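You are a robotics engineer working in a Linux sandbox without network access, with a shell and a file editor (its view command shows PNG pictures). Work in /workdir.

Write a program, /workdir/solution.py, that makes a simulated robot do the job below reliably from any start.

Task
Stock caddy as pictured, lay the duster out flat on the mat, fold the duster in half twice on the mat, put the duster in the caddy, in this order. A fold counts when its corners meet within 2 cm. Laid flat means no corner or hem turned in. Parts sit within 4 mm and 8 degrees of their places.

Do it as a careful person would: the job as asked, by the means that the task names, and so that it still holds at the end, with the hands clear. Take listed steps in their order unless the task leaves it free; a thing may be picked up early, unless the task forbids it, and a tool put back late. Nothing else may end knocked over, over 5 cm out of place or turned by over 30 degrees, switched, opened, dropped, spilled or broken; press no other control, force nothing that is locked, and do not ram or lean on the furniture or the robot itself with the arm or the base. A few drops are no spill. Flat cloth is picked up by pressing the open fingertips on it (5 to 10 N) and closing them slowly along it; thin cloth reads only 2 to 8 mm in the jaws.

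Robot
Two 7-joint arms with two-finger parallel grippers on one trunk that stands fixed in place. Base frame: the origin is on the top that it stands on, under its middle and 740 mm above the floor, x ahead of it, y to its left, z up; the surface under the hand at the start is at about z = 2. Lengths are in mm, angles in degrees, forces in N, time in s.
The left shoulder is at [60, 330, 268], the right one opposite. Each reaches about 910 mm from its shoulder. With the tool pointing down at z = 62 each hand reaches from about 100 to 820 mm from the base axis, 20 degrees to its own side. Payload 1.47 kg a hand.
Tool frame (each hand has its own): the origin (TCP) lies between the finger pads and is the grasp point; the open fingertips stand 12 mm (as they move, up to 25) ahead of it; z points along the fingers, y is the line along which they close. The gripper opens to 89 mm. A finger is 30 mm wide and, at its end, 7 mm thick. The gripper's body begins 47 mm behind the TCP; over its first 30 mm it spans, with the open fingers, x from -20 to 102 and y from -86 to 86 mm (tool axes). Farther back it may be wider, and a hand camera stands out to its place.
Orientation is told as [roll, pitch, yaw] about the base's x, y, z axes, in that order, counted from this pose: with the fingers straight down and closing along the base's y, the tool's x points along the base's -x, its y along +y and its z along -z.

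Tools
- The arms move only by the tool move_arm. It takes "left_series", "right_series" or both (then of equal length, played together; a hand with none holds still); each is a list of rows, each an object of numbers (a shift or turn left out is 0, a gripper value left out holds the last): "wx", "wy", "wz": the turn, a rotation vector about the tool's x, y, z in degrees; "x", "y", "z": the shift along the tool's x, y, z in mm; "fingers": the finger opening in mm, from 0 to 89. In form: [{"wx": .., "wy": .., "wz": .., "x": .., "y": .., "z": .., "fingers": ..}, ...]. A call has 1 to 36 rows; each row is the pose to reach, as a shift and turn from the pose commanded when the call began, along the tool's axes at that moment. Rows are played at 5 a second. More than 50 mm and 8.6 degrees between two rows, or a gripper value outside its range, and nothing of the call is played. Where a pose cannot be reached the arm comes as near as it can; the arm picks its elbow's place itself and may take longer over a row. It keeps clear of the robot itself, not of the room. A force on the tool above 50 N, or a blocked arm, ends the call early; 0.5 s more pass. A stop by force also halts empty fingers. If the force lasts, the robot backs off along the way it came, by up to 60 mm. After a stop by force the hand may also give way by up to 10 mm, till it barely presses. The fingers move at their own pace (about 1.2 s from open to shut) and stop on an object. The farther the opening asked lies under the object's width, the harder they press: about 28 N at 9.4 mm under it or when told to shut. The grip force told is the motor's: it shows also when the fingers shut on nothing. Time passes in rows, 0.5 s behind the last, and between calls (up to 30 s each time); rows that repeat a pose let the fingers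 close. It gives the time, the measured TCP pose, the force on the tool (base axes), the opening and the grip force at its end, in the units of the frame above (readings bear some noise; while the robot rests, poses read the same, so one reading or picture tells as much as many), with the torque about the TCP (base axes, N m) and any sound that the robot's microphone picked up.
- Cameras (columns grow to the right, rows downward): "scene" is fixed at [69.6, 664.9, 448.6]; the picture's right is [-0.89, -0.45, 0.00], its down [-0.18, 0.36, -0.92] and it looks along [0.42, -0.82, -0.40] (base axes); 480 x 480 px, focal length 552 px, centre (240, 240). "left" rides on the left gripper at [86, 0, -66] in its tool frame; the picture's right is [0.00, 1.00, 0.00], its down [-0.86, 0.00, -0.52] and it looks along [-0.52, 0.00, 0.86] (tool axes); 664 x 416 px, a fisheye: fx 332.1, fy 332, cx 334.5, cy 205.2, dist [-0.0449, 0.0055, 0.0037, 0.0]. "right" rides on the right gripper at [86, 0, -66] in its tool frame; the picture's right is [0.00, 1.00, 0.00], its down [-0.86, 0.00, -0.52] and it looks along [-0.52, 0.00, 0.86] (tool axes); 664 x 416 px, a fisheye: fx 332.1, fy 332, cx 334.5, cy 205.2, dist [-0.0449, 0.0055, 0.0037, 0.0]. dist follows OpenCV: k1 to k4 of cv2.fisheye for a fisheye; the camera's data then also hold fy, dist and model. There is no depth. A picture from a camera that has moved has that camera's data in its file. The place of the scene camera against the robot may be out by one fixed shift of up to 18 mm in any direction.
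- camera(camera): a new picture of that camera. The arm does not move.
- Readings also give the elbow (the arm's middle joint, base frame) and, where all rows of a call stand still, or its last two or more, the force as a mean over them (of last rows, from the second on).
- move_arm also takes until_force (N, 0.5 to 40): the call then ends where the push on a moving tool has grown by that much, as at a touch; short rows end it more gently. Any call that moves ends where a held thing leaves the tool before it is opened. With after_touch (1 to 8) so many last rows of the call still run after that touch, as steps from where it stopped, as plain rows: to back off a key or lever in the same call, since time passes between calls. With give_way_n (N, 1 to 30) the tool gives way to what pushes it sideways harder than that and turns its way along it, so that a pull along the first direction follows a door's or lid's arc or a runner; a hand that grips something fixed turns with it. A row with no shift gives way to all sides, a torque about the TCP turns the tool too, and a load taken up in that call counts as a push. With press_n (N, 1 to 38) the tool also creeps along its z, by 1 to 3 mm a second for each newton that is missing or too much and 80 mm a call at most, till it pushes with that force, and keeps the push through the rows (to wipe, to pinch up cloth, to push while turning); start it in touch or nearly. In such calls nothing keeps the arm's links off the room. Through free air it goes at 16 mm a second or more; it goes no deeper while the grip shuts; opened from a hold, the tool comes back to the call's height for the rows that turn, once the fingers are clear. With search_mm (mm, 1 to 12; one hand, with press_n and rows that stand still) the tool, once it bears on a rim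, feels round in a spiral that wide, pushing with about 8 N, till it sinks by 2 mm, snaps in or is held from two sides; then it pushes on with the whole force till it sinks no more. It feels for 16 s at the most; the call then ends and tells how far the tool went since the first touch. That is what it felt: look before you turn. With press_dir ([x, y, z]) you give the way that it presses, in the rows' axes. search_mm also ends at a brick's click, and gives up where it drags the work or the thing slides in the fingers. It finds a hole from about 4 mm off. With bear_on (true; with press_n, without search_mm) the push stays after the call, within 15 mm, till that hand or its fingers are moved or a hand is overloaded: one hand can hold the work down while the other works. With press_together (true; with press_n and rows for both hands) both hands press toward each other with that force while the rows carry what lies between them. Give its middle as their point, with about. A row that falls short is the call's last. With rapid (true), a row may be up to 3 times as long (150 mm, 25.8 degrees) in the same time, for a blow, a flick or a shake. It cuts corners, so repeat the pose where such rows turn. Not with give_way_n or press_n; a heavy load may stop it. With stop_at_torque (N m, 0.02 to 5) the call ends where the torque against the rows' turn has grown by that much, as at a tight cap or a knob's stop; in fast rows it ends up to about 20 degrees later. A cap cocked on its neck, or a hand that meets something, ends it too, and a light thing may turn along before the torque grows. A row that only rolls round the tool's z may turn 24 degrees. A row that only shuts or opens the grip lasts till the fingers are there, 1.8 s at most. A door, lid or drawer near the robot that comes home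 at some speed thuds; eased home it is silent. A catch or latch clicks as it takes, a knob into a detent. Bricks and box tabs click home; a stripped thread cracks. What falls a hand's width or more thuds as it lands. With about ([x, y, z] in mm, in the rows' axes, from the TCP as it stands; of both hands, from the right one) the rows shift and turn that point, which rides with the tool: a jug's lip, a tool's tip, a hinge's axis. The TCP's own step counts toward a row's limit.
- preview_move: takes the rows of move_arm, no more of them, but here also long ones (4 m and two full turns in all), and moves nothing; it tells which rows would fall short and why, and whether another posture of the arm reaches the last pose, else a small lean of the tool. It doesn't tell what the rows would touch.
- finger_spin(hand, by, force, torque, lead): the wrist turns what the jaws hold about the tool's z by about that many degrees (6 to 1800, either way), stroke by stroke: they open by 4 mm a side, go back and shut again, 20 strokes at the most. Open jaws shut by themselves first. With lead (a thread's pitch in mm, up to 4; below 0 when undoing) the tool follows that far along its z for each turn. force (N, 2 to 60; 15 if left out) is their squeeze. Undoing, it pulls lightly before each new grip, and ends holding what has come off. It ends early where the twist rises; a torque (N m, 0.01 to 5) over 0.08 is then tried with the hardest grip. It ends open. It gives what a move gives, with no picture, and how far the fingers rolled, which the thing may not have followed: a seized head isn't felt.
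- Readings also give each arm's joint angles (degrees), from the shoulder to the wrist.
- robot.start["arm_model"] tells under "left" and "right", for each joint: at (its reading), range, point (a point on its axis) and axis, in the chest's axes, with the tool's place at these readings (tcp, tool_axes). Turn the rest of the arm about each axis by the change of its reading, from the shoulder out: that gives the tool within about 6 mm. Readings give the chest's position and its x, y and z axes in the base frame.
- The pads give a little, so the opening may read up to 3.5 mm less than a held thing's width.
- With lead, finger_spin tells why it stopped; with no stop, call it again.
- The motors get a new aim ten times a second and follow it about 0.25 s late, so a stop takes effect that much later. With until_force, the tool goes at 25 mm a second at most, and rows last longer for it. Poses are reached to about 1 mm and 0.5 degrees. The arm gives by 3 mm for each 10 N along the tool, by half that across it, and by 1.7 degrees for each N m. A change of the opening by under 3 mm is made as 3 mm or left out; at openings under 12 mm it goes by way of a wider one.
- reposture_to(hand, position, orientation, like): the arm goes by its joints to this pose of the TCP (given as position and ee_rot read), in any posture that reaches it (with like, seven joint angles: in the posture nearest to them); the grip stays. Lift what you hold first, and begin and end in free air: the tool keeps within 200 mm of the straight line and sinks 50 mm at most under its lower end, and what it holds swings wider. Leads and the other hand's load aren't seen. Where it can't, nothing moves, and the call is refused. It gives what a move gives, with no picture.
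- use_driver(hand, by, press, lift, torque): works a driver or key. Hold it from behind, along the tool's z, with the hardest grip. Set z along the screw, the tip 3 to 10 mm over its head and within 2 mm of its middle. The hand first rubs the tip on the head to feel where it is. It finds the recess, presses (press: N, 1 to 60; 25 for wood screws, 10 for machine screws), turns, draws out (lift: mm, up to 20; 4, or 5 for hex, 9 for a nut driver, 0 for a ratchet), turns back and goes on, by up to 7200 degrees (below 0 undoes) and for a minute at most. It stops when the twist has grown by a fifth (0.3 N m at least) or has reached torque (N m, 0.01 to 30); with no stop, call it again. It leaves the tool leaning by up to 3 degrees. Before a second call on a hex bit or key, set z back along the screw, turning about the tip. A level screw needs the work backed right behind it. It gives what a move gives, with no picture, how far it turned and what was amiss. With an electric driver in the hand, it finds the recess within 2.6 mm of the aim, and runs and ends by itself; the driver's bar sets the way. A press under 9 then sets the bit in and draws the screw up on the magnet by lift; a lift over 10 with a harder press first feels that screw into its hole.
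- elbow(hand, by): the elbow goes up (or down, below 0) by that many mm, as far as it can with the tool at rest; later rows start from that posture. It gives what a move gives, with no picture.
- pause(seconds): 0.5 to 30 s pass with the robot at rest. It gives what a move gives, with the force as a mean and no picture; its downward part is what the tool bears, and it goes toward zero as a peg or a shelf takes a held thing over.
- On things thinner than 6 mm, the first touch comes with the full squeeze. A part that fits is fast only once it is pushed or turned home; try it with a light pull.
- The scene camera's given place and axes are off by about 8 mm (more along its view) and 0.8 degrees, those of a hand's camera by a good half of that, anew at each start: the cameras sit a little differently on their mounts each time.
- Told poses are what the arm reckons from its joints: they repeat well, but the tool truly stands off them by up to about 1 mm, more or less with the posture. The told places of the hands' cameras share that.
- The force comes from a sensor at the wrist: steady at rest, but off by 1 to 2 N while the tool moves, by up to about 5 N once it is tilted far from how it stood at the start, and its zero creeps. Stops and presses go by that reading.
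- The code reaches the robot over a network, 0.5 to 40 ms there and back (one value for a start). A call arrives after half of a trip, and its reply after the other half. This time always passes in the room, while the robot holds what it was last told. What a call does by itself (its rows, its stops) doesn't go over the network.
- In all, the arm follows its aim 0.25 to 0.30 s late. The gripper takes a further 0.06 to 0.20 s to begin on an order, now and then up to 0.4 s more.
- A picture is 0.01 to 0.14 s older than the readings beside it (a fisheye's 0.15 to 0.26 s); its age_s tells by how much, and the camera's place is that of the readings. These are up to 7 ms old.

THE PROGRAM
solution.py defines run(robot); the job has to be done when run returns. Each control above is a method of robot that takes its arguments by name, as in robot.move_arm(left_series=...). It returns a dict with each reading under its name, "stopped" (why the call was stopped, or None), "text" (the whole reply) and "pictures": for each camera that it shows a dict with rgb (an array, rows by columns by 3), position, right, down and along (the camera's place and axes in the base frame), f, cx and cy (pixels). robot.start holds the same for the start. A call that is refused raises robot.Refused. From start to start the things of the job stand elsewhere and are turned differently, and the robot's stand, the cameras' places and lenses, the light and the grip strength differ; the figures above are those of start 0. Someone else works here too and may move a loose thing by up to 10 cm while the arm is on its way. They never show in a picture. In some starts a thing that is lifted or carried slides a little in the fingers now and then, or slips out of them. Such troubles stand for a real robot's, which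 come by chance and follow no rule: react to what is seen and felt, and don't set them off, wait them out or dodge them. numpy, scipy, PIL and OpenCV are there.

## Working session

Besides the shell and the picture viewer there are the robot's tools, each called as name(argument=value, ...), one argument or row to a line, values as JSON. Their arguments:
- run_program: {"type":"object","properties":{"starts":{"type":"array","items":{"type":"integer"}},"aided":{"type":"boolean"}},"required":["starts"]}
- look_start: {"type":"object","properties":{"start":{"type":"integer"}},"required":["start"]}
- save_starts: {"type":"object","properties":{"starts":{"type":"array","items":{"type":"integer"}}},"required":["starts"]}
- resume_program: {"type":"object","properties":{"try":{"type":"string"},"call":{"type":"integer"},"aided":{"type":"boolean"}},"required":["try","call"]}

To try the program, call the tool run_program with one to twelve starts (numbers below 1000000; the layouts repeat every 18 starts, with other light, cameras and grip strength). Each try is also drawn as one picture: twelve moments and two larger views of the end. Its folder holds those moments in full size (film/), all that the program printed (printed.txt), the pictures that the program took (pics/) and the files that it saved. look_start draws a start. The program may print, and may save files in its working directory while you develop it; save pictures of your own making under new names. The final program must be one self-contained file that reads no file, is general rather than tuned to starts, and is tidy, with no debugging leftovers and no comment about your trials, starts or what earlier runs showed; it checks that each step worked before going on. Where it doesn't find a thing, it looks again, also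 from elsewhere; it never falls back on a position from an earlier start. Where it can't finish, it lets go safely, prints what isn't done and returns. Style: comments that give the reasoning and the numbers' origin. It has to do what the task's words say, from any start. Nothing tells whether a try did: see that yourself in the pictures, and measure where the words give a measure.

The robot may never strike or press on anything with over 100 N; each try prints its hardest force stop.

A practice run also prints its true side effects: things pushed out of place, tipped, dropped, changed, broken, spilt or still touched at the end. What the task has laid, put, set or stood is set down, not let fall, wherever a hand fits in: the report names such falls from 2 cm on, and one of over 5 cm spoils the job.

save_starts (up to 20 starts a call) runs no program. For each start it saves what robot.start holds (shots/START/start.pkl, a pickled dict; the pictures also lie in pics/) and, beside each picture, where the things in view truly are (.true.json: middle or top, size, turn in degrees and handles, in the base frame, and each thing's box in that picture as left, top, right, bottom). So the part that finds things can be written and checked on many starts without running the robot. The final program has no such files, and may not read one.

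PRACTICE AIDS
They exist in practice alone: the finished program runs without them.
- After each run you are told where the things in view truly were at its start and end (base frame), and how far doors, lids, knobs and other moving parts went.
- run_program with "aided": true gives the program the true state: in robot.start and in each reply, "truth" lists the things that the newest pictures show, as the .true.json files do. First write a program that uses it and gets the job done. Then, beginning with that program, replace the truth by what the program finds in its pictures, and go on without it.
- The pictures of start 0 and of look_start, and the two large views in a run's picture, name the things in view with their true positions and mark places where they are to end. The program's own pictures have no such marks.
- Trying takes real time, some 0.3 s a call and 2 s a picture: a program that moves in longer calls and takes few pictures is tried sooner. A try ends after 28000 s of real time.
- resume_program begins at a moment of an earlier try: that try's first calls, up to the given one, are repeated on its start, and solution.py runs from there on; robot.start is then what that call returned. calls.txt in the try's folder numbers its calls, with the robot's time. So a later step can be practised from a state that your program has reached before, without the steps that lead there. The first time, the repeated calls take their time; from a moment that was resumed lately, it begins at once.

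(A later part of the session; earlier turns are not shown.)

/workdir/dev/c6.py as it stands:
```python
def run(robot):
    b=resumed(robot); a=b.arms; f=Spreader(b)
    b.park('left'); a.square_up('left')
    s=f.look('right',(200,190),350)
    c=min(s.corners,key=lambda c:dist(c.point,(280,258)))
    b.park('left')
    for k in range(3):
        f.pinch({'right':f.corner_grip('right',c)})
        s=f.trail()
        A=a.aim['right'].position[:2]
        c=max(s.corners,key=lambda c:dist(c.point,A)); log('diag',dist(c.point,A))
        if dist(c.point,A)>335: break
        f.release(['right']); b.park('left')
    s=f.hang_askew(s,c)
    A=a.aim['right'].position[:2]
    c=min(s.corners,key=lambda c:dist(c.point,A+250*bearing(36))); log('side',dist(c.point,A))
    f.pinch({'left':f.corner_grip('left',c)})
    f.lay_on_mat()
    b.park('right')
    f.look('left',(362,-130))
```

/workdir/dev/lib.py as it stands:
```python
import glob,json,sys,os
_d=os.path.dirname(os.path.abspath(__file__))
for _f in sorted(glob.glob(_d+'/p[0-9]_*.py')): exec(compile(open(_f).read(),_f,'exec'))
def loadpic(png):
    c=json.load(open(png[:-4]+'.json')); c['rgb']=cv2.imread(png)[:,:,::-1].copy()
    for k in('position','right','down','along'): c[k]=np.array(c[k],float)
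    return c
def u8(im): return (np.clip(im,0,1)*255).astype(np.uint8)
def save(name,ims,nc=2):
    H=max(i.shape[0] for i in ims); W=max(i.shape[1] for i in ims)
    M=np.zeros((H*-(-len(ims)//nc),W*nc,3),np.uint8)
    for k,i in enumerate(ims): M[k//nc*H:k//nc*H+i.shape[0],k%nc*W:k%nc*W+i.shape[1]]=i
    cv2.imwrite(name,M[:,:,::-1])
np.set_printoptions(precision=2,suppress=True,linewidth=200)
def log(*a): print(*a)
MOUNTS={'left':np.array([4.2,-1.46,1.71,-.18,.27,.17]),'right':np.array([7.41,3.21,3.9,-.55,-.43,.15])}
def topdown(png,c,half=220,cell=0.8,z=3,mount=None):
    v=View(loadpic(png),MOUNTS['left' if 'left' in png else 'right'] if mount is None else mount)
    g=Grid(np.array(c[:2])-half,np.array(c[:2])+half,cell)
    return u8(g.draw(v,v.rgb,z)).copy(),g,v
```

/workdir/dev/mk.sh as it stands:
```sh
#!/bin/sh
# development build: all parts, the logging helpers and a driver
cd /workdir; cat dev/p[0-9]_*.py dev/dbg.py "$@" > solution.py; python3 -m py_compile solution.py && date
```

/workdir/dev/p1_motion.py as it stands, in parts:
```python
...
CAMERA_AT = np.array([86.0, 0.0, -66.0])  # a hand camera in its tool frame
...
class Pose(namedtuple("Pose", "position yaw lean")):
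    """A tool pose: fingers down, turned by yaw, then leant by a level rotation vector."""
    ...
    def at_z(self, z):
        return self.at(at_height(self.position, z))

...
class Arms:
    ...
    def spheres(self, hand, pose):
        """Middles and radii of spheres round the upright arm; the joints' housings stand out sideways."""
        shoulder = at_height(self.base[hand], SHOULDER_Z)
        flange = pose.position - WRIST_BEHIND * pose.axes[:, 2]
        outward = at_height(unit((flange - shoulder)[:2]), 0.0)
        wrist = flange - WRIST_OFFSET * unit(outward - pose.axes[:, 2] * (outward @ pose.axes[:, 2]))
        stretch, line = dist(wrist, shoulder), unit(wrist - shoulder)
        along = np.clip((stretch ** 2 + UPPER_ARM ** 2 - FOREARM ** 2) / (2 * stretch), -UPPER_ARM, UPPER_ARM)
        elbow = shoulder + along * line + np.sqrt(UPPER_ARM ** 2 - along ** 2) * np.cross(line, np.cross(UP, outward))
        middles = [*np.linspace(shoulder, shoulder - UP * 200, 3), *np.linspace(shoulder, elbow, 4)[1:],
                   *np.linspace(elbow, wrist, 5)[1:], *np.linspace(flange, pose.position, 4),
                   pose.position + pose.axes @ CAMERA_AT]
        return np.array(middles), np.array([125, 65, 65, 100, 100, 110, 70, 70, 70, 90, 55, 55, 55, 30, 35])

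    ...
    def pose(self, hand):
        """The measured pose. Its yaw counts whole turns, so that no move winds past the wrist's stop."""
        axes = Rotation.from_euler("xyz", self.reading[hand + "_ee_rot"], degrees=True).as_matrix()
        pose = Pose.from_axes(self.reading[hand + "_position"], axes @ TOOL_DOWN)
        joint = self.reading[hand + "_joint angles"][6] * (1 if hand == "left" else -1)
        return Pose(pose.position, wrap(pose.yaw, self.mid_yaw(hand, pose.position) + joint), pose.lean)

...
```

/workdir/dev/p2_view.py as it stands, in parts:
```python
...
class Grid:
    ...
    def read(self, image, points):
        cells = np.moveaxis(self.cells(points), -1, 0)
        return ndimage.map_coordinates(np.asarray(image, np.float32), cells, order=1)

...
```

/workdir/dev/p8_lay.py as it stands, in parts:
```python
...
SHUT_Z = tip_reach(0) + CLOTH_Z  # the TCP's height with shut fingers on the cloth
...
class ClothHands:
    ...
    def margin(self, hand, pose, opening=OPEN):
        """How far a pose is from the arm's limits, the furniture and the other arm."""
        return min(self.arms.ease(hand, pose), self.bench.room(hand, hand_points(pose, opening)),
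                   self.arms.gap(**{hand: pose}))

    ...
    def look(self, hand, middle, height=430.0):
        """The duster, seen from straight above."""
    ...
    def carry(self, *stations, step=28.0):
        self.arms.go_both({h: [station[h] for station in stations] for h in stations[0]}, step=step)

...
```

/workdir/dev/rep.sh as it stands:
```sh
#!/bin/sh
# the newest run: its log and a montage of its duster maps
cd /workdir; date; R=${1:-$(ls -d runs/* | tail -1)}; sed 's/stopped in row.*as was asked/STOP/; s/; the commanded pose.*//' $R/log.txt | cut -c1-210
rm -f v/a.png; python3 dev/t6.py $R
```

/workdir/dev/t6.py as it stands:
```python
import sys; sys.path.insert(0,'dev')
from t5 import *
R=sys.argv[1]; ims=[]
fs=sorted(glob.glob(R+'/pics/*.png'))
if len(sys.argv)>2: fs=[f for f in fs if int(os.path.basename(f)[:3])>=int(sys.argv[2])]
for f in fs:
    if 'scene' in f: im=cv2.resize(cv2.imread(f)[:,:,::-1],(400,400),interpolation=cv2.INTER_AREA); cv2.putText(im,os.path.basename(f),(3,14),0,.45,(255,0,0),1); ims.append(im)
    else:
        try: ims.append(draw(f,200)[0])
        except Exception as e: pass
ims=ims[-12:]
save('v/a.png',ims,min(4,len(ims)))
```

```bash
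cd /workdir; cat dev/p7_sheet.py dev/p8_lay.py
```

```text
# ---------------------------------------------------------------------------------------------
# Seeing the duster
# ---------------------------------------------------------------------------------------------

SIDE = 272.0     # the duster is square; measured lying flat
CLOTH_Z = 3.0    # the height of its outline where it lies flat

Corner = namedtuple("Corner", "point inward index angle flaw")


def duster_mask(view):
    return view.colour((36, 60), sat=(0.42, 1.0), val=(0.08, 9.0))


def find_duster(view):
    """The middle of the largest yellow patch on the table, or None."""
    found = patches(TABLE.draw(view, duster_mask(view), 15.0) > 0.5, 4000 / TABLE.cell ** 2)
    return TABLE.points[found[0]].mean(0) if found else None


class Sheet:
    """The duster as a view from above shows it: its outline, its corners and where it lies smooth."""

    def __init__(self, view, middle, z=CLOTH_Z):
        self.view = view
        self.grid = grid = Grid(middle - 300, middle + 300, 1.0)
        rgb = grid.draw(view, view.rgb, z)
        near = ndimage.binary_dilation(patches(grid.draw(view, duster_mask(view), z) > 0.5, 1)[0], iterations=4)
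        # Red less blue, as a share of both, is 0.5 on the cloth in light and shade, and 0 on the table.
        yellow = ndimage.gaussian_filter((rgb[..., 0] - rgb[..., 2]) / (rgb[..., 0] + rgb[..., 2] + 0.02), 0.8)
        self.mask = ndimage.binary_fill_holes(patches(near & (yellow > 0.45 * np.median(yellow[near])), 1)[0])
        self.area = float(self.mask.sum())
        self.middle = grid.points[self.mask].mean(0)
        self.outline = self.evenly(grid.outline(self.mask))
        self.whole = view.sees(at_height(self.outline + 6 * self.outward(), z)).mean() > 0.98
        # Folds and loose layers show as steps in brightness; the weave averages out over 2 mm.
        inside = ndimage.binary_erosion(self.mask, iterations=3).astype(np.float32)
        light = np.log(rgb[..., 0] + 0.02)
        light = ndimage.gaussian_filter(light * inside, 2.0) / (ndimage.gaussian_filter(inside, 2.0) + 1e-6)
        self.relief = np.hypot(*np.gradient(light)) * inside
        self.corners = self.find_corners()

    @staticmethod
    def evenly(points):
        """A closed outline, smoothed, counterclockwise and with a point every mm."""
        points = ndimage.gaussian_filter1d(points, 1.2, axis=0, mode="wrap")
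        if np.sum(leftward(points) * np.roll(points, -1, 0)) < 0:
            points = points[::-1]
        points = np.vstack([points, points[:1]])
        way = np.concatenate([[0], np.cumsum(np.linalg.norm(np.diff(points, axis=0), axis=1))])
        return np.column_stack([np.interp(np.arange(0, way[-1], 1.0), way, points[:, k]) for k in range(2)])

    def at(self, index):
        return self.outline[np.asarray(index, int) % len(self.outline)]

    def along(self, index, span=8):
        return unit(self.at(np.add(index, span)) - self.at(np.subtract(index, span)))

    def outward(self):
        return -leftward(self.along(np.arange(len(self.outline)), 4))

    def line(self, first, last):
        """The line through a stretch of outline: a point, the direction and how far the stretch strays."""
        points = self.at(np.arange(min(first, last), max(first, last)))
        middle = points.mean(0)
        direction = np.linalg.svd(points - middle, full_matrices=False)[2][0]
        direction *= np.sign(direction @ (self.at(last) - self.at(first)))
        return middle, direction, float(np.std((points - middle) @ leftward(direction)))

    def find_corners(self):
        """The outline's sharp convex bends. `flaw` is small where one looks like the cloth's own corner."""
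        index = np.arange(len(self.outline))
        before, after = self.along(index - 7, 6), self.along(index + 7, 6)
        bend = np.degrees(np.arctan2(np.sum(leftward(before) * after, 1), np.sum(before * after, 1)))
        bend = ndimage.gaussian_filter1d(bend, 2.0, mode="wrap")
        corners = []
        for k in np.flatnonzero((bend > 45) & (bend == ndimage.maximum_filter1d(bend, 25, mode="wrap"))):
            (a, u, stray_a), (b, v, stray_b) = self.line(k + 5, k + 32), self.line(k - 5, k - 32)
            angle = np.degrees(np.arccos(np.clip(u @ v, -1, 1)))
            if 40 < angle < 135:
                point = a + u * np.linalg.solve(np.column_stack([u, -v]), b - a)[0]
                blunt = np.linalg.norm(self.at(np.arange(k - 8, k + 9)) - point, axis=1).min()
                flaw = abs(angle - 90) / 12 + max(blunt - 2.0, 0) / 1.5 + max(stray_a, stray_b) / 1.0
                corners.append(Corner(point, unit(u + v), int(k), angle, flaw))
        return corners

    def roughness(self, point, radius=20.0):
        """The steepest shading round a point, leaving out the worst specks."""
        near = np.linalg.norm(self.grid.points - point, axis=-1) < radius
        return float(np.percentile(self.relief[near], 96))


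# ---------------------------------------------------------------------------------------------
# Handling the duster
# ---------------------------------------------------------------------------------------------

PINCH = 26.0        # the opening from which a pleat is pinched up
PINCH_FORCE = 7.0   # the middle of the 5 to 10 N advised
CORNER_INSET = 28.0  # from a corner's tip along its diagonal: both fingertips then stand on the cloth
SHUT_Z = tip_reach(0) + CLOTH_Z  # the TCP's height with shut fingers on the cloth
CLEAR_Z = 130.0     # an empty hand passes over the duster at this height


def other(hand):
    return "left" if hand == "right" else "right"


class ClothHands:
    """The moves that all work on the duster is made of."""

    def __init__(self, bench):
        self.bench, self.arms = bench, bench.arms

    def move(self, hand, goal, least=CLEAR_Z, **options):
        self.bench.travel(hand, goal, self.bench.transit_height(hand, goal, least), **options)

    def margin(self, hand, pose, opening=OPEN):
        """How far a pose is from the arm's limits, the furniture and the other arm."""
        return min(self.arms.ease(hand, pose), self.bench.room(hand, hand_points(pose, opening)),
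                   self.arms.gap(**{hand: pose}))

    def viewpoint(self, hand, eye):
        """The pose for a view from `eye`, or from near it, that is clear of all else and needs least turning."""
        options = []
        for aside in ((0, 0, 0), (70, 0, 0), (70, -70, 0), (70, 70, 0), (140, 0, 0), (140, -100, 0)):
            for yaw in range(0, 360, 15):
                # With this tilt what lies under the camera shows above the picture's middle, clear of the fingers.
                tilt = 23.0 + np.degrees(bearing(yaw) @ aside[:2] / eye[2])
                pose = self.arms.unwound(hand, camera_pose(eye + aside, yaw, tilt))
                options.append((abs(pose.yaw - self.arms.aim[hand].yaw) + 3 * np.linalg.norm(aside)
                                + 30 * max(20 - self.margin(hand, pose), 0), pose))
        return min(options, key=lambda option: option[0])[1]

    def look(self, hand, middle, height=430.0):
        """The duster, seen from straight above."""
        for _ in range(3):
            self.move(hand, self.viewpoint(hand, at_height(middle, height)), fingers=OPEN)
            view = self.bench.look(hand)
            found = find_duster(view)
            if found is None:
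                raise Trouble("the duster is not in view")
            if dist(found, middle[:2]) < 90:
                break
            middle = found
        sheet = Sheet(view, found)
        dus(self.arms,'LOOK area %.2f'%(sheet.area/SIDE**2))  #DBG
        log([(c.point.round(),round(c.angle),round(c.flaw,1)) for c in sheet.corners])  #DBG
        return sheet

    def corner_grip(self, hand, corner):
        """The jaws close across the corner's diagonal, with the camera over the cloth."""
        point = corner.point + CORNER_INSET * corner.inward
        middle = self.arms.mid_yaw(hand, point)
        yaw = np.clip(wrap(heading(-corner.inward), middle), middle - WRIST_RANGE + 10, middle + WRIST_RANGE - 10)
        return Pose(at_height(point, SHUT_Z), yaw)

    def pinch(self, grips, opening=PINCH):
        """Press the open fingertips on the cloth and close them along it; true if all hands hold some."""
        arms = self.arms
        for hand, grip in grips.items():
            self.move(hand, grip.at_z(CLEAR_Z + 40), fingers=opening)
            arms.square_up(hand)
        arms.go_both({h: [grip.moved(UP * 14)] for h, grip in grips.items()})
        for hand, grip in grips.items():
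            arms.follow({hand: [grip.moved(UP * -8)]}, step=5.0, until_force=2.5)
            show(arms,hand,'touch')  #DBG
        arms.press(grips, [{"fingers": float(f)} for f in (opening, opening / 2, 0)], PINCH_FORCE)
        for hand in grips: show(arms,hand,'pinched')  #DBG
        dus(arms)  #DBG
        return all(self.holds(hand) for hand in grips)

    def holds(self, hand):
        return self.arms.opening(hand) > 0.9

    def release(self, hands, opening=PINCH):
        """Open the fingers lightly pressed on the cloth, which spreads the pleat out again."""
        arms = self.arms
        arms.press(hands, [{"fingers": float(f)} for f in (0, opening)], 3.0)
        for hand in hands: show(arms,hand,'released')  #DBG
        arms.go_both({h: [arms.aim[h].at_z(CLEAR_Z)] for h in hands})
        dus(arms)  #DBG

    def span(self):
        return dist(*(self.arms.aim[h].position[:2] for h in HANDS))

    def both(self, middle, z, line, width, yaws):
        """Poses for both hands `width` apart; `line` is the heading from the right hand to the left."""
        return {h: Pose(at_height(np.asarray(middle) + side * width / 2 * bearing(line), z), yaws[h])
                for h, side in zip(HANDS, (1, -1))}

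    def carry(self, *stations, step=28.0):
        self.arms.go_both({h: [station[h] for station in stations] for h in stations[0]}, step=step)

    def tauten(self, most):
        """Draw the hands apart until the cloth between them is just taut; gives their distance."""
        arms = self.arms
        along = at_height(unit((arms.aim["left"].position - arms.aim["right"].position)[:2]), 0.0)
        room = max(most - self.span(), 2.0) / 2
        arms.follow({h: [arms.aim[h].moved(side * room * along)] for h, side in zip(HANDS, (1, -1))},
                    step=2.5, until_force=1.5)
        for hand in HANDS: show(arms,hand,'taut %.0f'%self.span())  #DBG
        return self.span() - (4.0 if arms.stopped else 0.0)


class Spreader(ClothHands):
    """Opens the heap and lays the duster flat on the mat."""

    def trail(self):
        """Hang the duster from the right hand and draw it out along the table, to the right."""
        arms = self.arms
        x = min(350.0, self.bench.mat.x + 70)
        self.carry({"right": arms.aim["right"].at_z(200)}, {"right": Pose([x, 200, 430], -90)})
        arms.call("pause", seconds=0.5)
        dus(arms,'hanging')  #DBG
        self.carry(*({"right": Pose([x, y, z], -90)} for y, z in ((200, 400), (-150, 45), (-180, SHUT_Z + 6))))
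        return self.look("left", (x, 20))

    def hang_askew(self, sheet, tip):
        arms = self.arms
        index = tip.index + 75
        along = sheet.along(index)
        grip = Pose(at_height(sheet.at(index) + 22 * leftward(along), SHUT_Z), wrap(heading(along), 200, 180))
        self.pinch({"left": grip})
        yaws = {h: arms.aim[h].yaw for h in HANDS}
        far = min(480.0, self.bench.mat.x + 175)
        self.carry(self.both((far - 100, 0), 290, 90, self.span(), yaws))
        width = self.tauten(340)
        dus(arms,'askew'); arms.call('camera',camera='scene')  #DBG
        self.carry(self.both((far, 0), 280, 90, width, yaws))
        arms.call("pause", seconds=0.5)
        self.carry(*(self.both((x, 0), z, 90, width, yaws) for x, z in ((far, 250), (far - 210, 45), (far - 235, SHUT_Z + 6))))
        self.release(["left"])
        return self.look("left", (far - 110, 0))

    def lay_on_mat(self):
        arms, mat = self.arms, self.bench.mat
        yaws = {"left": 45.0, "right": -45.0}
        width = self.span()
        self.carry({h: arms.aim[h].at_z(250) for h in HANDS}, self.both((350, mat.y + 20), 315, 90, width, yaws))
        width = self.tauten(250)
        dus(arms,'hem'); arms.call('camera',camera='scene')  #DBG
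        y, end = mat.y + 20, mat.x + 130
        self.carry(self.both((end - 275, y), 315, 90, width, yaws))
        arms.call("pause", seconds=0.5)
        for hand in HANDS: show(arms,hand,'start')  #DBG
        self.carry(*(self.both((x, y), z, 90, width, yaws) for x, z in ((end - 275, 280), (end - 25, 45), (end, SHUT_Z + 6))))
        dus(arms,'laid'); arms.call('camera',camera='scene')  #DBG
        self.release(HANDS)
```

```bash
cd /workdir; cat dev/p2_view.py dev/p3_fix.py dev/p5_bench.py dev/dbg.py
```

```text
# ---------------------------------------------------------------------------------------------
# Pictures
# ---------------------------------------------------------------------------------------------

class View:
    """A picture from a hand's fisheye camera.

    `mount` is how that camera sits off its told place: a shift and a turn in its own axes.
    The array is shared by all views of the hand, so a calibration corrects earlier views too.
    """

    def __init__(self, picture, mount, opening=OPEN):
        self.data = picture
        self.mount = mount
        self.told_axes = Rotation.from_matrix(
            np.column_stack([picture[k] for k in ("right", "down", "along")])).as_matrix()
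        self.rgb = self.balanced(picture["rgb"])
        self.hue, self.sat, self.val = cv2.split(
            cv2.cvtColor(cv2.GaussianBlur(self.rgb, (0, 0), 0.8), cv2.COLOR_RGB2HSV))
        self.usable = self.usable_pixels(opening)

    @staticmethod
    def balanced(rgb):
        """Take out cast and exposure: the table, the largest pale area, becomes a grey of 0.7."""
        rgb = rgb.astype(np.float32)
        sample = cv2.blur(rgb, (5, 5))[::4, ::4].reshape(-1, 3)
        sample = sample[sample.max(1) > 0.55 * np.percentile(sample.max(1), 95)]
        spread = np.ptp(sample, axis=1) / sample.max(1)
        pale = sample[spread <= max(0.22, np.percentile(spread, 5))]
        spread = np.ptp(pale, axis=1) / pale.max(1)
        return rgb * (0.7 / np.median(pale[spread <= np.percentile(spread, 60)], axis=0)).astype(np.float32)

    def usable_pixels(self, opening):
        """All but the dark rim of the lens and the hand's own fingers."""
        rows, columns = self.val.shape
        v, u = np.mgrid[:rows, :columns]
        usable = (np.hypot(u - self.data["cx"], v - self.data["cy"]) < 1.02 * self.data["f"]).astype(np.uint8)
        to_camera = turn([0.0, CAMERA_TILT, 0.0]).T @ turn([0.0, 0.0, 90.0])
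        for side in (-1, 1):
            # The finger, and behind it its linkage, as boxes 3 mm larger than life.
            tip = tip_reach(opening)
            for out, front, back in ((13, tip + 3, tip - 45), (45, tip - 32, -60)):
                box = np.array([[x, side * (opening / 2 + y), z] for x in (-18, 0, 18)
                                for y in (-4, out) for z in (front, back)])
                outline = self.pixels((box - CAMERA_AT) @ to_camera - self.mount[:3])
                cv2.fillConvexPoly(usable, cv2.convexHull(outline.astype(np.int32)), 0)
        usable[-12:] = 0
        return usable > 0

    @property
    def axes(self):
        return self.told_axes @ turn(self.mount[3:])

    @property
    def position(self):
        return self.data["position"] + self.told_axes @ self.mount[:3]

    def bend(self, angle):
        """OpenCV's fisheye model: the picture's radius, in focal lengths, for a ray's angle."""
        return angle * np.polyval([*self.data["dist"][::-1], 1.0], angle ** 2)

    def pixels(self, local):
        side = np.hypot(local[..., 0], local[..., 1]) + 1e-9
        scale = self.bend(np.minimum(np.arctan2(side, local[..., 2]), 1.5)) / side
        return (local[..., :2] * scale[..., None] * [self.data["f"], self.data["fy"]]
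                + [self.data["cx"], self.data["cy"]])

    def project(self, points):
        return self.pixels((np.asarray(points, float) - self.position) @ self.axes)

    def rays(self, pixels):
        flat = (np.asarray(pixels, float) - [self.data["cx"], self.data["cy"]]) / [self.data["f"], self.data["fy"]]
        angles = np.linspace(0, 1.5, 600)
        angle = np.interp(np.linalg.norm(flat, axis=-1), self.bend(angles), angles)[..., None]
        return np.concatenate([unit(flat) * np.sin(angle), np.cos(angle)], -1) @ self.axes.T

    def on_level(self, pixels, z):
        """Where the pixels' rays meet the level plane at height z."""
        rays, eye = self.rays(pixels), self.position
        return eye[:2] + rays[..., :2] * ((eye[2] - z) / np.maximum(-rays[..., 2], 1e-3))[..., None]

    def sample(self, image, points):
        """The image's values at points in space; 0 outside it."""
        pixels = self.project(points).astype(np.float32)
        grid = pixels.reshape(-1, pixels.shape[-2], 2)
        values = cv2.remap(np.asarray(image, np.float32), grid, None, cv2.INTER_LINEAR)
        return values.reshape(pixels.shape[:-1] + np.shape(image)[2:])

    def sees(self, points):
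        return self.sample(self.usable, points) > 0.99

    def colour(self, hue, sat=(0.0, 1.0), val=(0.0, 9.0)):
        """The mask of the pixels within these ranges; a range of hues may run past 360."""
        return (((self.hue - hue[0]) % 360 <= hue[1] - hue[0]) & (self.sat >= sat[0]) & (self.sat <= sat[1])
                & (self.val >= val[0]) & (self.val <= val[1]) & self.usable)

    def edges(self, image, points, outward, reach):
        """Where `image` rises most steeply within `reach` of each point, going outward.

        Gives those places, and the rise over two pixels there (0 where it can't be seen).
        """
        pixel = dist(self.position, points.mean(0)) / self.data["f"]
        steps = np.arange(-reach - 2 * pixel, reach + 2.1 * pixel, pixel / 2)
        lines = points[:, None] + steps[:, None] * outward[:, None]
        slope = 4 * ndimage.gaussian_filter1d(self.sample(image, lines), 2.0, axis=1, order=1, mode="nearest")
        best = 3 + slope[:, 3:-3].argmax(1)
        before, peak, after = (slope[np.arange(len(best)), best + k] for k in (-1, 0, 1))
        fine = np.clip(0.5 * (before - after) / np.minimum(before - 2 * peak + after, -1e-9), -1, 1)
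        found = points + (steps[best] + fine * pixel / 2)[:, None] * outward
        return found, np.where(self.sees(lines).all(1) & (peak >= before) & (peak >= after), peak, 0.0)


class Grid:
    """A map of a level rectangle: rows run along x, columns along y."""

    def __init__(self, low, high, cell):
        self.low, self.cell = np.array(low, float), cell
        self.points = np.stack(np.meshgrid(*(np.arange(a, b, cell) for a, b in zip(low, high)), indexing="ij"), -1)

    def draw(self, view, image, z):
        return view.sample(image, at_height(self.points, z))

    def place(self, cells):
        return self.low + self.cell * np.asarray(cells, float)

    def cells(self, points):
        return (np.asarray(points, float)[..., :2] - self.low) / self.cell

    def read(self, image, points):
        cells = np.moveaxis(self.cells(points), -1, 0)
        return ndimage.map_coordinates(np.asarray(image, np.float32), cells, order=1)

    def outline(self, mask):
        """The outline of the mask's largest patch, as points."""
        contours = cv2.findContours(mask.astype(np.uint8), cv2.RETR_EXTERNAL, cv2.CHAIN_APPROX_NONE)[0]
        return self.place(max(contours, key=cv2.contourArea)[:, 0, ::-1])


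def patches(mask, least):
    """The mask's connected patches of at least so many cells, largest first."""
    labels, count = ndimage.label(mask)
    sizes = np.bincount(labels.ravel(), minlength=count + 1)[1:]
    return [labels == k + 1 for k in np.argsort(-sizes) if sizes[k] >= least]


class Frame(namedtuple("Frame", "x y angle")):
    """Where a thing lies on the table: its own x points away from the robot, its y to the left."""

    def world(self, local):
        local = np.asarray(local, float)
        along = bearing(self.angle)
        return np.array([self.x, self.y]) + local[..., :1] * along + local[..., 1:2] * leftward(along)

    def local(self, points):
        offset = np.asarray(points, float)[..., :2] - [self.x, self.y]
        along = bearing(self.angle)
        return np.stack([offset @ along, offset @ leftward(along)], -1)


# ---------------------------------------------------------------------------------------------
# The mat, the caddy and the cameras' mounts
# ---------------------------------------------------------------------------------------------

TABLE = Grid((-100, -900), (900, 700), 3.0)
MAT_SIZE = np.array([346.0, 356.0])
MAT_Z = 2.0
# The caddy, about the middle of its row of holes. Its dimensions were measured in pictures.
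CADDY_TOP = 30.0
CADDY_FLOOR = 4.0
HOLE_Y = np.array([90.0, 46.0, -3.0, -50.5, -91.0])
HOLE_RADIUS = np.array([16.75, 12.75, 21.75, 11.75, 14.75])
TRAY_MIDDLE = np.array([-126.0, 0.0])


def mat_mask(view):
    return view.colour((190, 230), sat=(0.22, 0.75), val=(0.2, 1.1))


def caddy_mask(view):
    return view.colour((150, 195), sat=(0.18, 1.0), val=(0.03, 0.7))


def find_mat(view):
    """The mat as the large blue patch of the right size, or None."""
    for patch in patches(TABLE.draw(view, mat_mask(view), MAT_Z) > 0.5, 0.6 * MAT_SIZE.prod() / TABLE.cell ** 2):
        patch = ndimage.binary_opening(patch, iterations=4)
        centre, size, angle = cv2.minAreaRect(TABLE.outline(patch).astype(np.float32))
        if np.abs(np.array(size) - MAT_SIZE.mean()).max() < 30:
            return Frame(*centre, wrap(angle, period=90))
    return None


def mat_rim(view, mat, reach):
    """Pixels on the mat's rim."""
    spread = np.linspace(-0.45, 0.45, 30)[:, None]
    sides = [np.array(s, float) for s in ((1, 0), (0, 1), (-1, 0), (0, -1))]
    local = np.vstack([(side / 2 + spread * leftward(side)) * MAT_SIZE for side in sides])
    outward = at_height(Frame(0, 0, mat.angle).world(np.repeat(sides, len(spread), 0)), 0.0)
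    found, rise = view.edges(view.rgb[..., 0], at_height(mat.world(local), MAT_Z), outward, reach)
    blue = mat_mask(view)
    clean = (view.sample(blue, found - 6 * outward) > 0.9) & (view.sample(view.sat, found + 6 * outward) < 0.2)
    return view.project(found[(rise > 0.04) & clean])


def off_mat_rim(view, pixels, mat):
    """How far outside the mat the pixels' rays pass; a side that faces the camera ends at its foot."""
    return np.min([(np.abs(mat.local(view.on_level(pixels, z))) - MAT_SIZE / 2).max(1) for z in (0, MAT_Z)], axis=0)


def hole_places(caddy):
    return caddy.world(np.column_stack([np.zeros(5), HOLE_Y]))


def find_caddy(view, filled=()):
    """The caddy by its pattern of dark holes in a green top, or None. Filled holes are left out."""
    green = ndimage.binary_closing(TABLE.draw(view, caddy_mask(view), CADDY_TOP) > 0.5, iterations=2)
    bright = np.log(np.maximum(view.rgb[..., 1], 0.02))
    ring = np.array([bearing(a) for a in range(0, 360, 30)])
    best_score, best = 0.0, None
    for patch in patches(green, 15000 / TABLE.cell ** 2)[:3]:
        outline = TABLE.outline(patch)
        grid = Grid(outline.min(0) - 20, outline.max(0) + 20, 2.0)
        if max(grid.points.shape) > 300:
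            continue
        level = grid.draw(view, bright, CADDY_TOP)
        known = grid.draw(view, caddy_mask(view) | (view.usable & (view.val < 0.15)), CADDY_TOP) > 0.5
        darker = []  # per hole: how much darker it is just inside such a rim than just outside
        for radius in HOLE_RADIUS:
            inner, outer = (grid.points + ring[:, None, None] * (radius + k) for k in (-3, 3))
            step = np.clip(grid.read(level, outer) - grid.read(level, inner), -0.5, 0.5)
            darker.append((step * grid.read(known, outer) * grid.read(known, inner)).mean(0))
        side = cv2.minAreaRect(outline.astype(np.float32))[2]
        for angle in (side + quarter + fine for quarter in range(0, 360, 90) for fine in range(-6, 7, 2)):
            score = np.mean([grid.read(darker[k], grid.points + HOLE_Y[k] * leftward(bearing(angle)))
                             for k in range(5) if k not in filled], axis=0)
            cell = np.unravel_index(score.argmax(), score.shape)
            if score[cell] > best_score:
                best_score, best = score[cell], Frame(*grid.place(cell), wrap(angle))
    return best if best_score > 0.25 else None


def hole_rims(view, caddy, reach, filled=()):
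    """Pixels on the rims of the empty holes, and the hole that each belongs to."""
    ring = np.array([[*bearing(a), 0.0] for a in range(0, 360, 10)])
    pixels, holes = [], []
    for k, middle in enumerate(at_height(hole_places(caddy), CADDY_TOP)):
        if k not in filled:
            found, rise = view.edges(view.rgb[..., 1], middle + HOLE_RADIUS[k] * ring, ring, reach)
            clean = (rise > 0.02) & (view.sample(caddy_mask(view), found + 2.5 * ring) > 0.9)
            pixels.append(view.project(found)[clean])
            holes += [k] * clean.sum()
    return np.vstack(pixels), np.array(holes, int)


def off_hole_rims(view, rims, caddy):
    pixels, holes = rims
    return np.linalg.norm(view.on_level(pixels, CADDY_TOP) - hole_places(caddy)[holes], axis=1) - HOLE_RADIUS[holes]


def softened(errors, scale):
    """Errors for a least squares fit in which those beyond `scale` count only linearly."""
    return errors * np.sqrt(2 / (1 + np.sqrt(1 + (errors / scale) ** 2)))


def calibrate(mount, mat, mat_views, caddy, caddy_views=()):
    """Fit a camera's mount, with the mat and the caddy, to views from different yaws and tilts.

    A shift of the camera turns with the hand while the things stay, which tells the two apart.
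    The last parameter is how far blur and shade move the mat's rim outward.
    """
    spread = np.array([4.0, 4.0, 4.0, 0.45, 0.45, 0.45])  # the mount's stated uncertainty
    for reach in (14.0, 5.0, 2.5):
        rims = [mat_rim(view, mat, reach + 2) for view in mat_views]
        holes = [hole_rims(view, caddy, reach) for view in caddy_views]

        def errors(p):
            mount[:] = p[:6]
            # The mat is seen from farther off than the holes, so its points weigh less.
            seen = [0.5 * (off_mat_rim(v, r, Frame(*p[6:9])) - p[12]) for v, r in zip(mat_views, rims)]
            seen += [off_hole_rims(v, r, Frame(*p[9:12])) for v, r in zip(caddy_views, holes)]
            return np.concatenate([p[:6] / spread, [p[12] / 0.3], softened(np.concatenate(seen), 0.3)])

        fit = least_squares(errors, [*mount, *mat, *caddy, 0.0])
        mount[:] = fit.x[:6]
        mat, caddy = Frame(*fit.x[6:9]), Frame(*fit.x[9:12])
    log('calib',fit.x,len(fit.fun),np.median(np.abs(fit.fun)))  #DBG
    if len(fit.fun) < 60 or np.median(np.abs(fit.fun)) > 0.6:
        raise Trouble("a camera's views don't agree")
    return mat, caddy


# ---------------------------------------------------------------------------------------------
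# The workbench: looking round, and keeping clear of what stands there
# ---------------------------------------------------------------------------------------------

# The leaflet stands behind the mat and the wall behind that; figures in the mat's frame, measured
# in pictures. The leaflet's width allows for its standing 60 mm to either side.
LEAFLET_FOOT, LEAFLET_LEAN, LEAFLET_TOP = 192.0, 0.5, 270.0
LEAFLET_SIDES = (-275.0, 220.0)
WALL = 390.0
MAST_RADIUS, ARM_RADIUS = 85.0, 100.0  # with the distance that the robot keeps from itself
NEAREST, FARTHEST = 185.0, 700.0       # the reach from an arm's base with the fingers down
TRAVEL_Z = 300.0                       # a TCP this high has the whole hand above the leaflet


def hand_points(pose, opening):
    """Points on the outside of a hand: fingers, linkage, body, camera and wrist."""
    tip, half = tip_reach(opening), opening / 2
    slabs = [((-15, 0, 15), half, tip), ((-15, 0, 15), half + 8, tip), ((-15, 0, 15), half + 14, tip - 18),
             ((-18, 0, 18), half + 28, tip - 38), ((-20, 20), half + 42, -47), ((-42, 42), 55, -77),
             ((70, 102), 25, -47), ((115,), 25, -90), ((-45, 45), 35, -200)]
    local = np.array([[x, side * y, z] for xs, y, z in slabs for x in xs for side in (-1, 1)])
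    return pose.position + local @ pose.axes.T


class Bench:
    """What the robot knows of its workbench, and its means of looking at it."""

    def __init__(self, robot):
        self.arms = Arms(robot)
        self.mounts = {h: np.zeros(6) for h in HANDS}
        self.mat = self.caddy = None

    def look(self, *hands):
        """New views. A picture is up to 0.26 s older than its pose, so the arms come to rest first."""
        self.arms.call("pause", seconds=0.5)
        views = [View(self.arms.robot.camera(camera=h)["pictures"][h], self.mounts[h], self.arms.opening(h))
                 for h in hands]
        return views[0] if len(views) == 1 else views

    def room(self, hand, points):
        """How far points are from the wall, the leaflet, the mast and the arms' columns."""
        x, y = self.mat.local(points).T
        z = points[:, 2]
        leaflet = np.max([0.9 * (LEAFLET_FOOT + LEAFLET_LEAN * z - x), z - LEAFLET_TOP,
                          LEAFLET_SIDES[0] - y, y - LEAFLET_SIDES[1]], axis=0)
        columns = [np.linalg.norm(points[:, :2] - base, axis=1) - ARM_RADIUS for base in self.arms.base.values()]
        return float(np.min([WALL - x, leaflet, np.linalg.norm(points[:, :2], axis=1) - MAST_RADIUS, *columns]))

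    def transit_height(self, hand, goal, least=160.0):
        """The lowest height from which the hand's way to a goal passes the leaflet."""
        now, goal = self.arms.aim[hand], self.arms.unwound(hand, goal)
        for height in np.arange(least, TRAVEL_Z + 30, 20.0):
            way = [now.toward(goal, share).at_z(height) for share in np.linspace(0, 1, 15)]
            room = [self.room(hand, hand_points(pose, OPEN)) for pose in way]
            if min(room) >= min(20.0, room[0], room[-1]):
                return height
        return TRAVEL_Z + 30

    def travel(self, hand, goal, height, **options):
        """Up to a height, across, and down to the goal."""
        now = self.arms.aim[hand]
        way = [now.at_z(max(height, now.position[2])), goal.at_z(max(height, goal.position[2])), goal]
        self.arms.go(hand, *way, **options)

    def parking(self, hand):
        """A pose out of the other hand's way."""
        side = 1 if hand == "left" else -1
        return Pose([360.0, 480.0 * side, TRAVEL_Z + 30], 150.0 * side)

    def park(self, hand):
        goal = self.parking(hand)
        if dist(self.arms.aim[hand].position, goal.position) > 10:
            self.travel(hand, goal._replace(yaw=self.arms.aim[hand].yaw) if self.arms.wrist(
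                hand, goal.position, self.arms.aim[hand].yaw) < 140 else goal, 200.0)

    def survey(self):
        """Find the mat and the caddy and calibrate both cameras; gives the left camera's views."""
        arms = self.arms
        arms.go_both({h: [arms.aim[h].at_z(max(arms.aim[h].position[2], TRAVEL_Z + 30))] for h in HANDS}, fingers=OPEN)
        mat = caddy = None
        for place, yaw in (((380, -310, 520), -90), ((380, -400, 500), -100), ((420, -220, 520), -120)):
            arms.go_both({"left": [camera_pose((400, 150, 480), 90)], "right": [camera_pose(place, yaw)]})
            left, right = ([view] for view in self.look(*HANDS))
            mat, caddy = mat or find_mat(right[0]), caddy or find_caddy(right[0])
            if mat and caddy:
                break
        else:
            raise Trouble("the mat and the caddy were not found")
        # Different yaws, heights and tilts separate the mount's six figures from one another.
        for yaw, tilt, height, aside in ((180, 20, 300, (60, 230)), (270, 8, 360, (20, 330)), (270, 25, 250, (0, 200))):
            holes = at_height(caddy.world((0, 0)), height - 30)
            over_holes = camera_pose(holes + at_height(bearing(-yaw) * (tilt - CAMERA_TILT) * 3, 0.0), -yaw, tilt)
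            arms.go_both({"left": [camera_pose(at_height(mat.world(aside), height + 50), yaw, tilt)],
                          "right": [over_holes]})
            for views, view in zip((left, right), self.look(*HANDS)):
                views.append(view)
        self.mat, self.caddy = calibrate(self.mounts["right"], mat, right, caddy, right[1:])
        calibrate(self.mounts["left"], self.mat, left, self.caddy)
        return left


import json, time, pickle
T0=time.time()
def log(*a):
    with open('log.txt','a') as f: print('[%4.0f]'%(time.time()-T0),*a,file=f)
def truth(arms,n):
    r=None
    for t in arms.reading.get('truth',[]):
        if t['name']==n: r=t
    return r
def show(arms,h,tag=''):
    L=arms.reading; log(tag,'t=%.1f'%L['t'],h,L[h+'_position'],L[h+'_ee_rot'],'F',L[h+'_force'],'open',L[h+'_opening'],L[h+'_finger_force'],'q',[int(v) for v in L[h+'_joint angles']],arms.stopped or '')
def dus(arms,tag=''):
    d=truth(arms,'duster')
    if d: log(tag,'t=%.0f'%arms.reading['t'],'own',[[int(v) for v in c] for c in d['own_corners']],'open',d['lies_open'],'top',d['top_z'],{k:v for k,v in d.items() if k not in('name','own_corners','corners','lies_open','top_z','box','centre')} or '')
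np.set_printoptions(precision=2,suppress=True,linewidth=250,legacy='1.25')
def resumed(robot,mounts=None,mat=None,caddy=None):
    if 'arm_model' not in robot.start:
        robot.start['arm_model']={'left':{'point':[[60,330,0]]},'right':{'point':[[60,-330,0]]}}
    b=Bench(robot)
    b.mounts['left'][:]=[4.2,-1.46,1.71,-.18,.27,.17]; b.mounts['right'][:]=[7.41,3.21,3.9,-.55,-.43,.15]
    b.mat=Frame(347,-150,0); b.caddy=Frame(410,-484,0)
    return b
def own(arms): return np.array(truth(arms,'duster')['own_corners'])
def xpinch(a,hands,poses,opening,force=7,rows=None,above=40):
    a.go_both({h:[p.at_z(tip_reach(opening)+p.position[2]+above)] for h,p in zip(hands,poses)},fingers=opening)
    a.go_both({h:[p.at_z(tip_reach(opening)+p.position[2]+6)] for h,p in zip(hands,poses)})
    a.follow({h:[p.at_z(tip_reach(opening)-4)] for h,p in zip(hands,poses)},step=5,until_force=3.0)
    for h in hands: show(a,h,'touch')
    a.press(hands,[{'fingers':float(f)} for f in (rows or [opening,opening*.75,opening*.5,opening*.25,0,0])],force)
    for h in hands: show(a,h,'pinched')
    dus(a)
def xlook(b,c,hand='left',yaw=270,z=450):
    a=b.arms
    other='right' if hand=='left' else 'left'
    p=camera_pose([*(np.array(c[:2])-bearing(yaw+180)*50),z],yaw)
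    a.go_both({h:[a.aim[h].at_z(max(a.aim[h].position[2],200))] for h in HANDS})
    a.go_both({hand:[p],other:[Pose([350,-380 if other=='right' else 420,330],a.aim[other].yaw)]},fingers=89)
    v=b.look(hand); s=Sheet(v,find_duster(v)); dus(a,'LOOK area %.0f'%s.area)
    log([(c.point.round(),round(c.angle),round(c.flaw,1)) for c in s.corners])
    return s
def xpinch2(a,poses,opening,force=7,rows=None,above=40):
    a.go_both({h:[p.at_z(max(150,a.aim[h].position[2])),p.at_z(tip_reach(opening)+p.position[2]+8)] for h,p in poses.items()},fingers=opening)
    a.follow({h:[p.at_z(tip_reach(opening)-4)] for h,p in poses.items()},step=5,until_force=3.0)
    for h in poses: show(a,h,'touch')
    a.press(list(poses),[{'fingers':float(f)} for f in (rows or [opening,opening*.5,0,0])],force)
    for h in poses: show(a,h,'pinched')
    dus(a)
def pair(a,mid,u,w,z,yaws,leans=None):
    "u: from the left hand to the right"
    return {h:Pose([*(np.array(mid)+s*w/2*np.array(u)),z],yaws[h],(leans or {}).get(h,(0,0))) for h,s in zip(HANDS,(-1,1))}
def ways(*ps): return {h:[p[h] for p in ps] for h in ps[0]}
def elbows(a,hands=HANDS):
    for h in hands:
        t=a.reading['t']; e=a.reading[h+'_elbow']
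        r=a.call('elbow',hand=h,by=150.0); a.aim[h]=a.pose(h); show(a,h,'elbow %s -> %s %.1fs'%(e,r[h+'_elbow'],r['t']-t))
def leant(p,direction,angle,tip=25.0):
    "the fingers point toward direction; the tips stay"
    q=Pose(p.position,p.yaw,lean_toward(direction,angle))
    return q.moved(tip*(p.axes[:,2]-q.axes[:,2]))
def xlook1(b,c,hand,yaw,z=450):
    a=b.arms
    p=camera_pose([*(np.array(c[:2])-bearing(yaw+180)*50),z],yaw)
    a.go(hand,a.aim[hand].at_z(max(a.aim[hand].position[2],200)),p,fingers=89)
    v=b.look(hand); s=Sheet(v,find_duster(v)); dus(a,'LOOK area %.0f'%s.area)
    log([(c.point.round(),round(c.angle),round(c.flaw,1)) for c in s.corners])
    return s
def inward(s,c): return unit(unit(s.at(c.index+25)-c.point)+unit(s.at(c.index-25)-c.point))
```

```bash
cd /workdir; cat runs/018_start0/log.txt | cut -c1-300; ls runs/018_start0 runs/018_start0/film; tail -5 runs/018_start0/calls.txt | cut -c1-300
```

```text
runs/018_start0:
calls.txt
film
film.png
printed.txt
solution.py

runs/018_start0/film:
00_234s.png
01_234s.png
02_234s.png
03_234s.png
04_234s.png
05_234s.png
06_242s.png
07_242s.png
08_242s.png
09_242s.png
10_242s.png
11_242s.png
132 232.8 s move_arm
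133 234.0 s move_arm
134 234.9 s move_arm
135 236.0 s move_arm
136 241.7 s move_armcat: runs/018_start0/log.txt: No such file or directory
```

View /workdir/runs/018_start0/film.png

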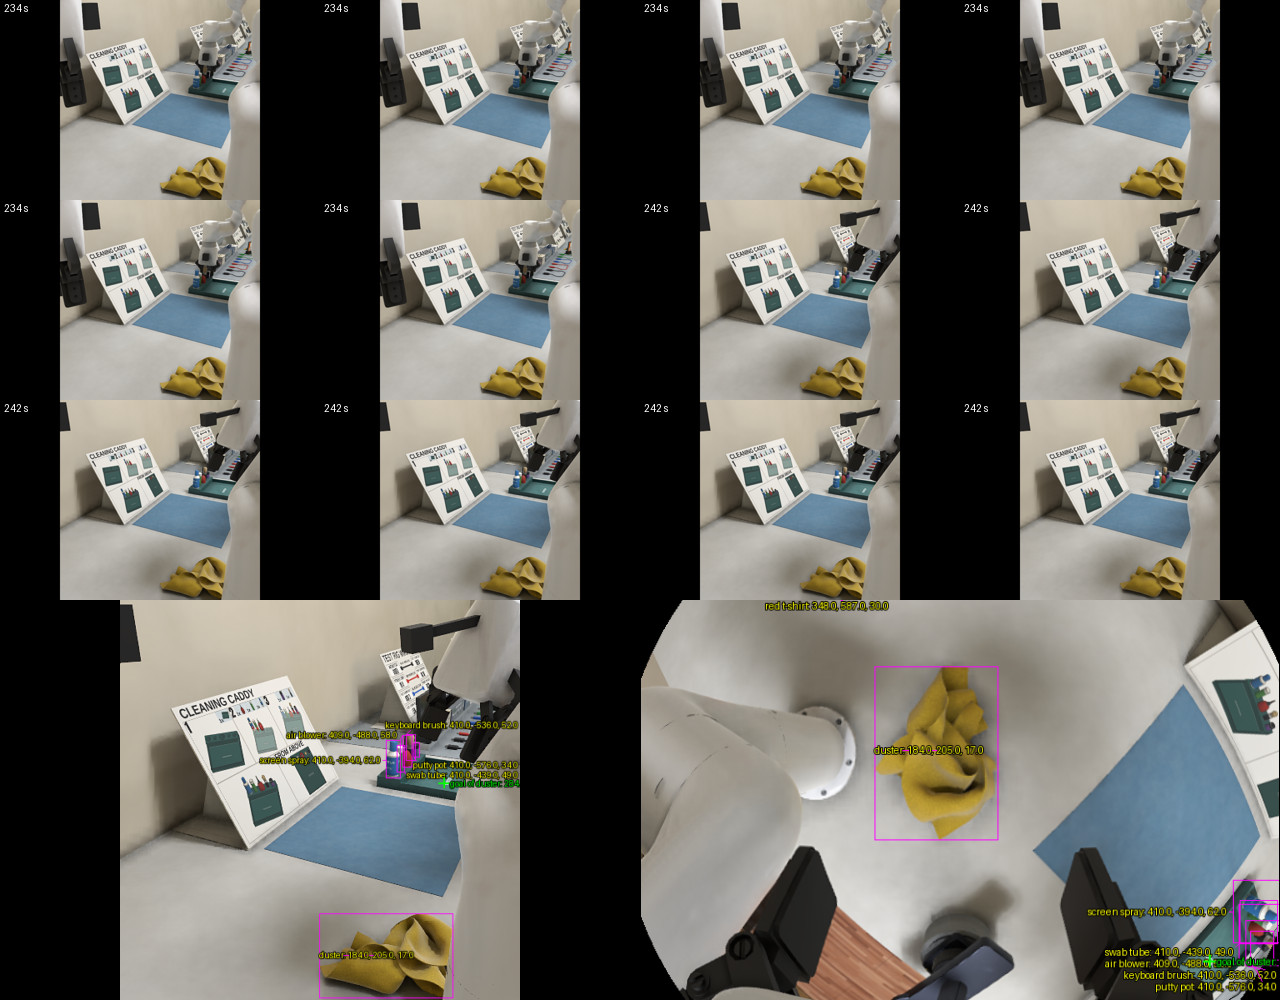

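```bash
cd /workdir; python3 - <<'E'
import re
p='dev/p1_motion.py'; s=open(p).read()
s=s.replace("""                   pose.position + pose.axes @ CAMERA_AT]
        return np.array(middles), np.array([125, 65, 65, 100, 100, 110, 70, 70, 70, 90, 55, 55, 55, 30, 35])""",
"""                   *(pose.position + pose.axes @ part for part in (CAMERA_AT, (0, 45, -50), (0, -45, -50)))]
        return np.array(middles), np.array([140, 65, 65, 100, 100, 110, 70, 70, 70, 90, 55, 55, 55, 30, 35, 40, 40])""")
open(p,'w').write(s)
p='dev/p8_lay.py'; s=open(p).read()
s=s.replace("+ 30 * max(20 - self.margin(hand, pose), 0), pose))","+ 30 * max(35 - self.margin(hand, pose), 0), pose))")
open(p,'w').write(s)
E
cat dev/t7.py | head -30; dev/mk.sh dev/c6.py
```

```text
import sys; sys.path.insert(0,'dev')
from lib import *
import pickle
class R: start=pickle.load(open('shots/0/start.pkl','rb'))
b=Bench(R); a=b.arms; b.mat=Frame(347,-150,0); f=Spreader(b)
print(a.spheres('left',a.aim['left'])[0].round(),R.start['left_elbow'])
a.aim['left']=b.parking('left'); a.aim['right']=Pose([410,-576,120],-270)
for c in ((184,205),(98,125),(248,19),(201,198)):
    p=f.viewpoint('right',at_height(c,350)); print(c,p,f.margin('right',p))
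for p in ((280,258),(162,186),(242,178),(346,208)):
    g=Pose([*(np.array(p)-20),28],-330+0); g=a.unwound('right',g); print(p,g.yaw,a.ease('right',g),a.gap(right=g),b.room('right',hand_points(g,26)))
for mx,my in((347,-150),(347,-250),(297,-250),(247,-200)):
  b.mat=Frame(mx,my,0)
  for y,z in((my-140,310),(my+135,28),(my+235,150),(my-90,28)):
    P=f.both((mx+15,y),z,0,232,{'left':45,'right':-225})
    print(mx,my,y,z,'gap',round(a.gap(**P)),[round(a.ease(h,P[h])) for h in HANDS],[round(b.room(h,hand_points(P[h],26))) for h in HANDS])
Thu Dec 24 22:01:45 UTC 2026
```

resume_program(
  try="008_start0",
  call=134,
  aided=true,
)

```text
start 0: the program crashed; ended at 264 s after 11 calls; force stops 0; side effects: duster is still touched; picture: runs/019_start0/film.png
truly, at the start (base frame, mm): screen spray middle [449.0, 274.0, 58.0], turned 85.0 degrees; swab tube middle [626.0, 182.0, 45.0], turned -84.0 degrees; air blower middle [498.0, 130.0, 54.0], turned -149.0 degrees; keyboard brush middle [426.0, 58.0, 48.0], turned -137.0 degrees; putty pot middle [402.0, 115.0, 30.0], turned 148.0 degrees; duster middle [184.0, 205.0, 17.0], its own corners [[280.0, 258.0, 1.0], [250.0, 203.0, 29.0], [96.0, 129.0, 1.0], [108.0, 250.0, 17.0]], 25% lying open; mat top [347.0, -150.0, 2.0], turned -90.0 degrees; caddy top [288.0, -475.0, 4.0], turned -90.0 degrees; leaflet middle [643.0, -158.0, 133.0], turned -89.0 degrees
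truly, at the end (base frame, mm): screen spray middle [410.0, -394.0, 62.0], turned 60.0 degrees; swab tube middle [410.0, -439.0, 49.0], turned -114.0 degrees; air blower middle [409.0, -488.0, 58.0], turned -157.0 degrees; keyboard brush middle [410.0, -536.0, 52.0], turned -167.0 degrees; putty pot middle [410.0, -576.0, 34.0], turned 118.0 degrees; duster middle [326.0, 232.0, 271.0], its own corners [[342.0, 180.0, 383.0], [308.0, 181.0, 246.0], [381.0, 265.0, 105.0], [305.0, 168.0, 208.0]], 13% lying open; mat top [347.0, -150.0, 2.0], turned -90.0 degrees; caddy top [284.0, -483.0, 4.0], turned -90.0 degrees; red t-shirt middle [348.0, 587.0, 30.0], its own corners (two of the hem, then the upper outer ends) [[313.0, 598.0, 2.0], [323.0, 656.0, 2.0], [304.0, 619.0, 23.0], [383.0, 587.0, 2.0]], the middle of its top edge [381.0, 651.0, 2.0], 21% lying open
Traceback (most recent call last):
  File "solution.py", line 1318, in run
    s=f.trail()
  File "solution.py", line 1204, in trail
    self.carry({"right": arms.aim["right"].at_z(200)}, {"right": Pose([x, 200, 430], -90)})
    ~~~~~~~~~~^^^^^^^^^^^^^^^^^^^^^^^^^^^^^^^^^^^^^^^^^^^^^^^^^^^^^^^^^^^^^^^^^^^^^^^^^^^^^
  File "solution.py", line 1184, in carry
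    self.arms.go_both({h: [station[h] for station in stations] for h in stations[0]}, step=step)
    ~~~~~~~~~~~~~~~~~^^^^^^^^^^^^^^^^^^^^^^^^^^^^^^^^^^^^^^^^^^^^^^^^^^^^^^^^^^^^^^^^^^^^^^^^^^^
  File "solution.py", line 250, in go_both
    raise Trouble(f"{' and '.join(paths)} hand did not arrive: {self.stopped or 'out of reach'}")
<run_path>.Trouble: right hand did not arrive: out of reach
```

```bash
cd /workdir; dev/rep.sh
```

```text
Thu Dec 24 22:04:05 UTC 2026
[  10] LOOK area 0.25 t=243 own [[280, 258, 1], [250, 203, 29], [96, 129, 1], [108, 250, 17]] open 0.25 top 50.0 
[  10] [(array([100., 127.]), 87, 1.8), (array([217., 151.]), 119, 3.4), (array([241., 188.]), 116, 3.6), (array([277., 259.]), 98, 1.6), (array([260., 280.]), 115, 2.7), (array([ 98., 249.]), 56, 6.9)]
[  17] squared from [ 41.  39.  44.  82. -28.  70. -95.] in 1.5 t=249.4 right [250.3, 257.8, 170.9] [-0.1, -0.1, 3.0] F [-0.1, -0.3, 0.1] open 26.0 0.1 q [71, 31, 0, 83, 0, 65, -110] 
[  27] touch t=252.9 right [249.2, 258.4, 28.5] [-0.2, -0.1, 3.0] F [0.2, 0.4, 1.5] open 26.0 0.1 q [71, 42, 0, 89, -1, 47, -110] STOP
[  50] pinched t=259.7 right [249.8, 259.9, 27.6] [0.3, -0.1, 3.0] F [0.1, -0.5, 6.3] open 3.1 8.1 q [71, 42, 1, 89, -1, 47, -110] 
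[  50]  t=260 own [[278, 261, 14], [258, 206, 17], [97, 128, 1], [112, 252, 16]] open 0.24 top 47.0 
```

```bash
cd /workdir; python3 - <<'E'
p='dev/p8_lay.py'; s=open(p).read()
s=s.replace("""        x = min(350.0, self.bench.mat.x + 70)
        self.carry({"right": arms.aim["right"].at_z(200)}, {"right": Pose([x, 200, 430], -90)})""","""        x = min(330.0, self.bench.mat.x + 70)
        self.carry({"right": arms.aim["right"].at_z(200)}, {"right": Pose([x, 165, 410], -90)})""")
s=s.replace("((200, 400), (-150, 45), (-180, SHUT_Z + 6))","((165, 385), (-170, 45), (-200, SHUT_Z + 6))")
s=s.replace("""return self.look("left", (x, 20))""","""return self.look("left", (x, 0))""")
open(p,'w').write(s)
E
dev/mk.sh dev/c6.py
```

```text
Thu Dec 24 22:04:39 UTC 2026
```

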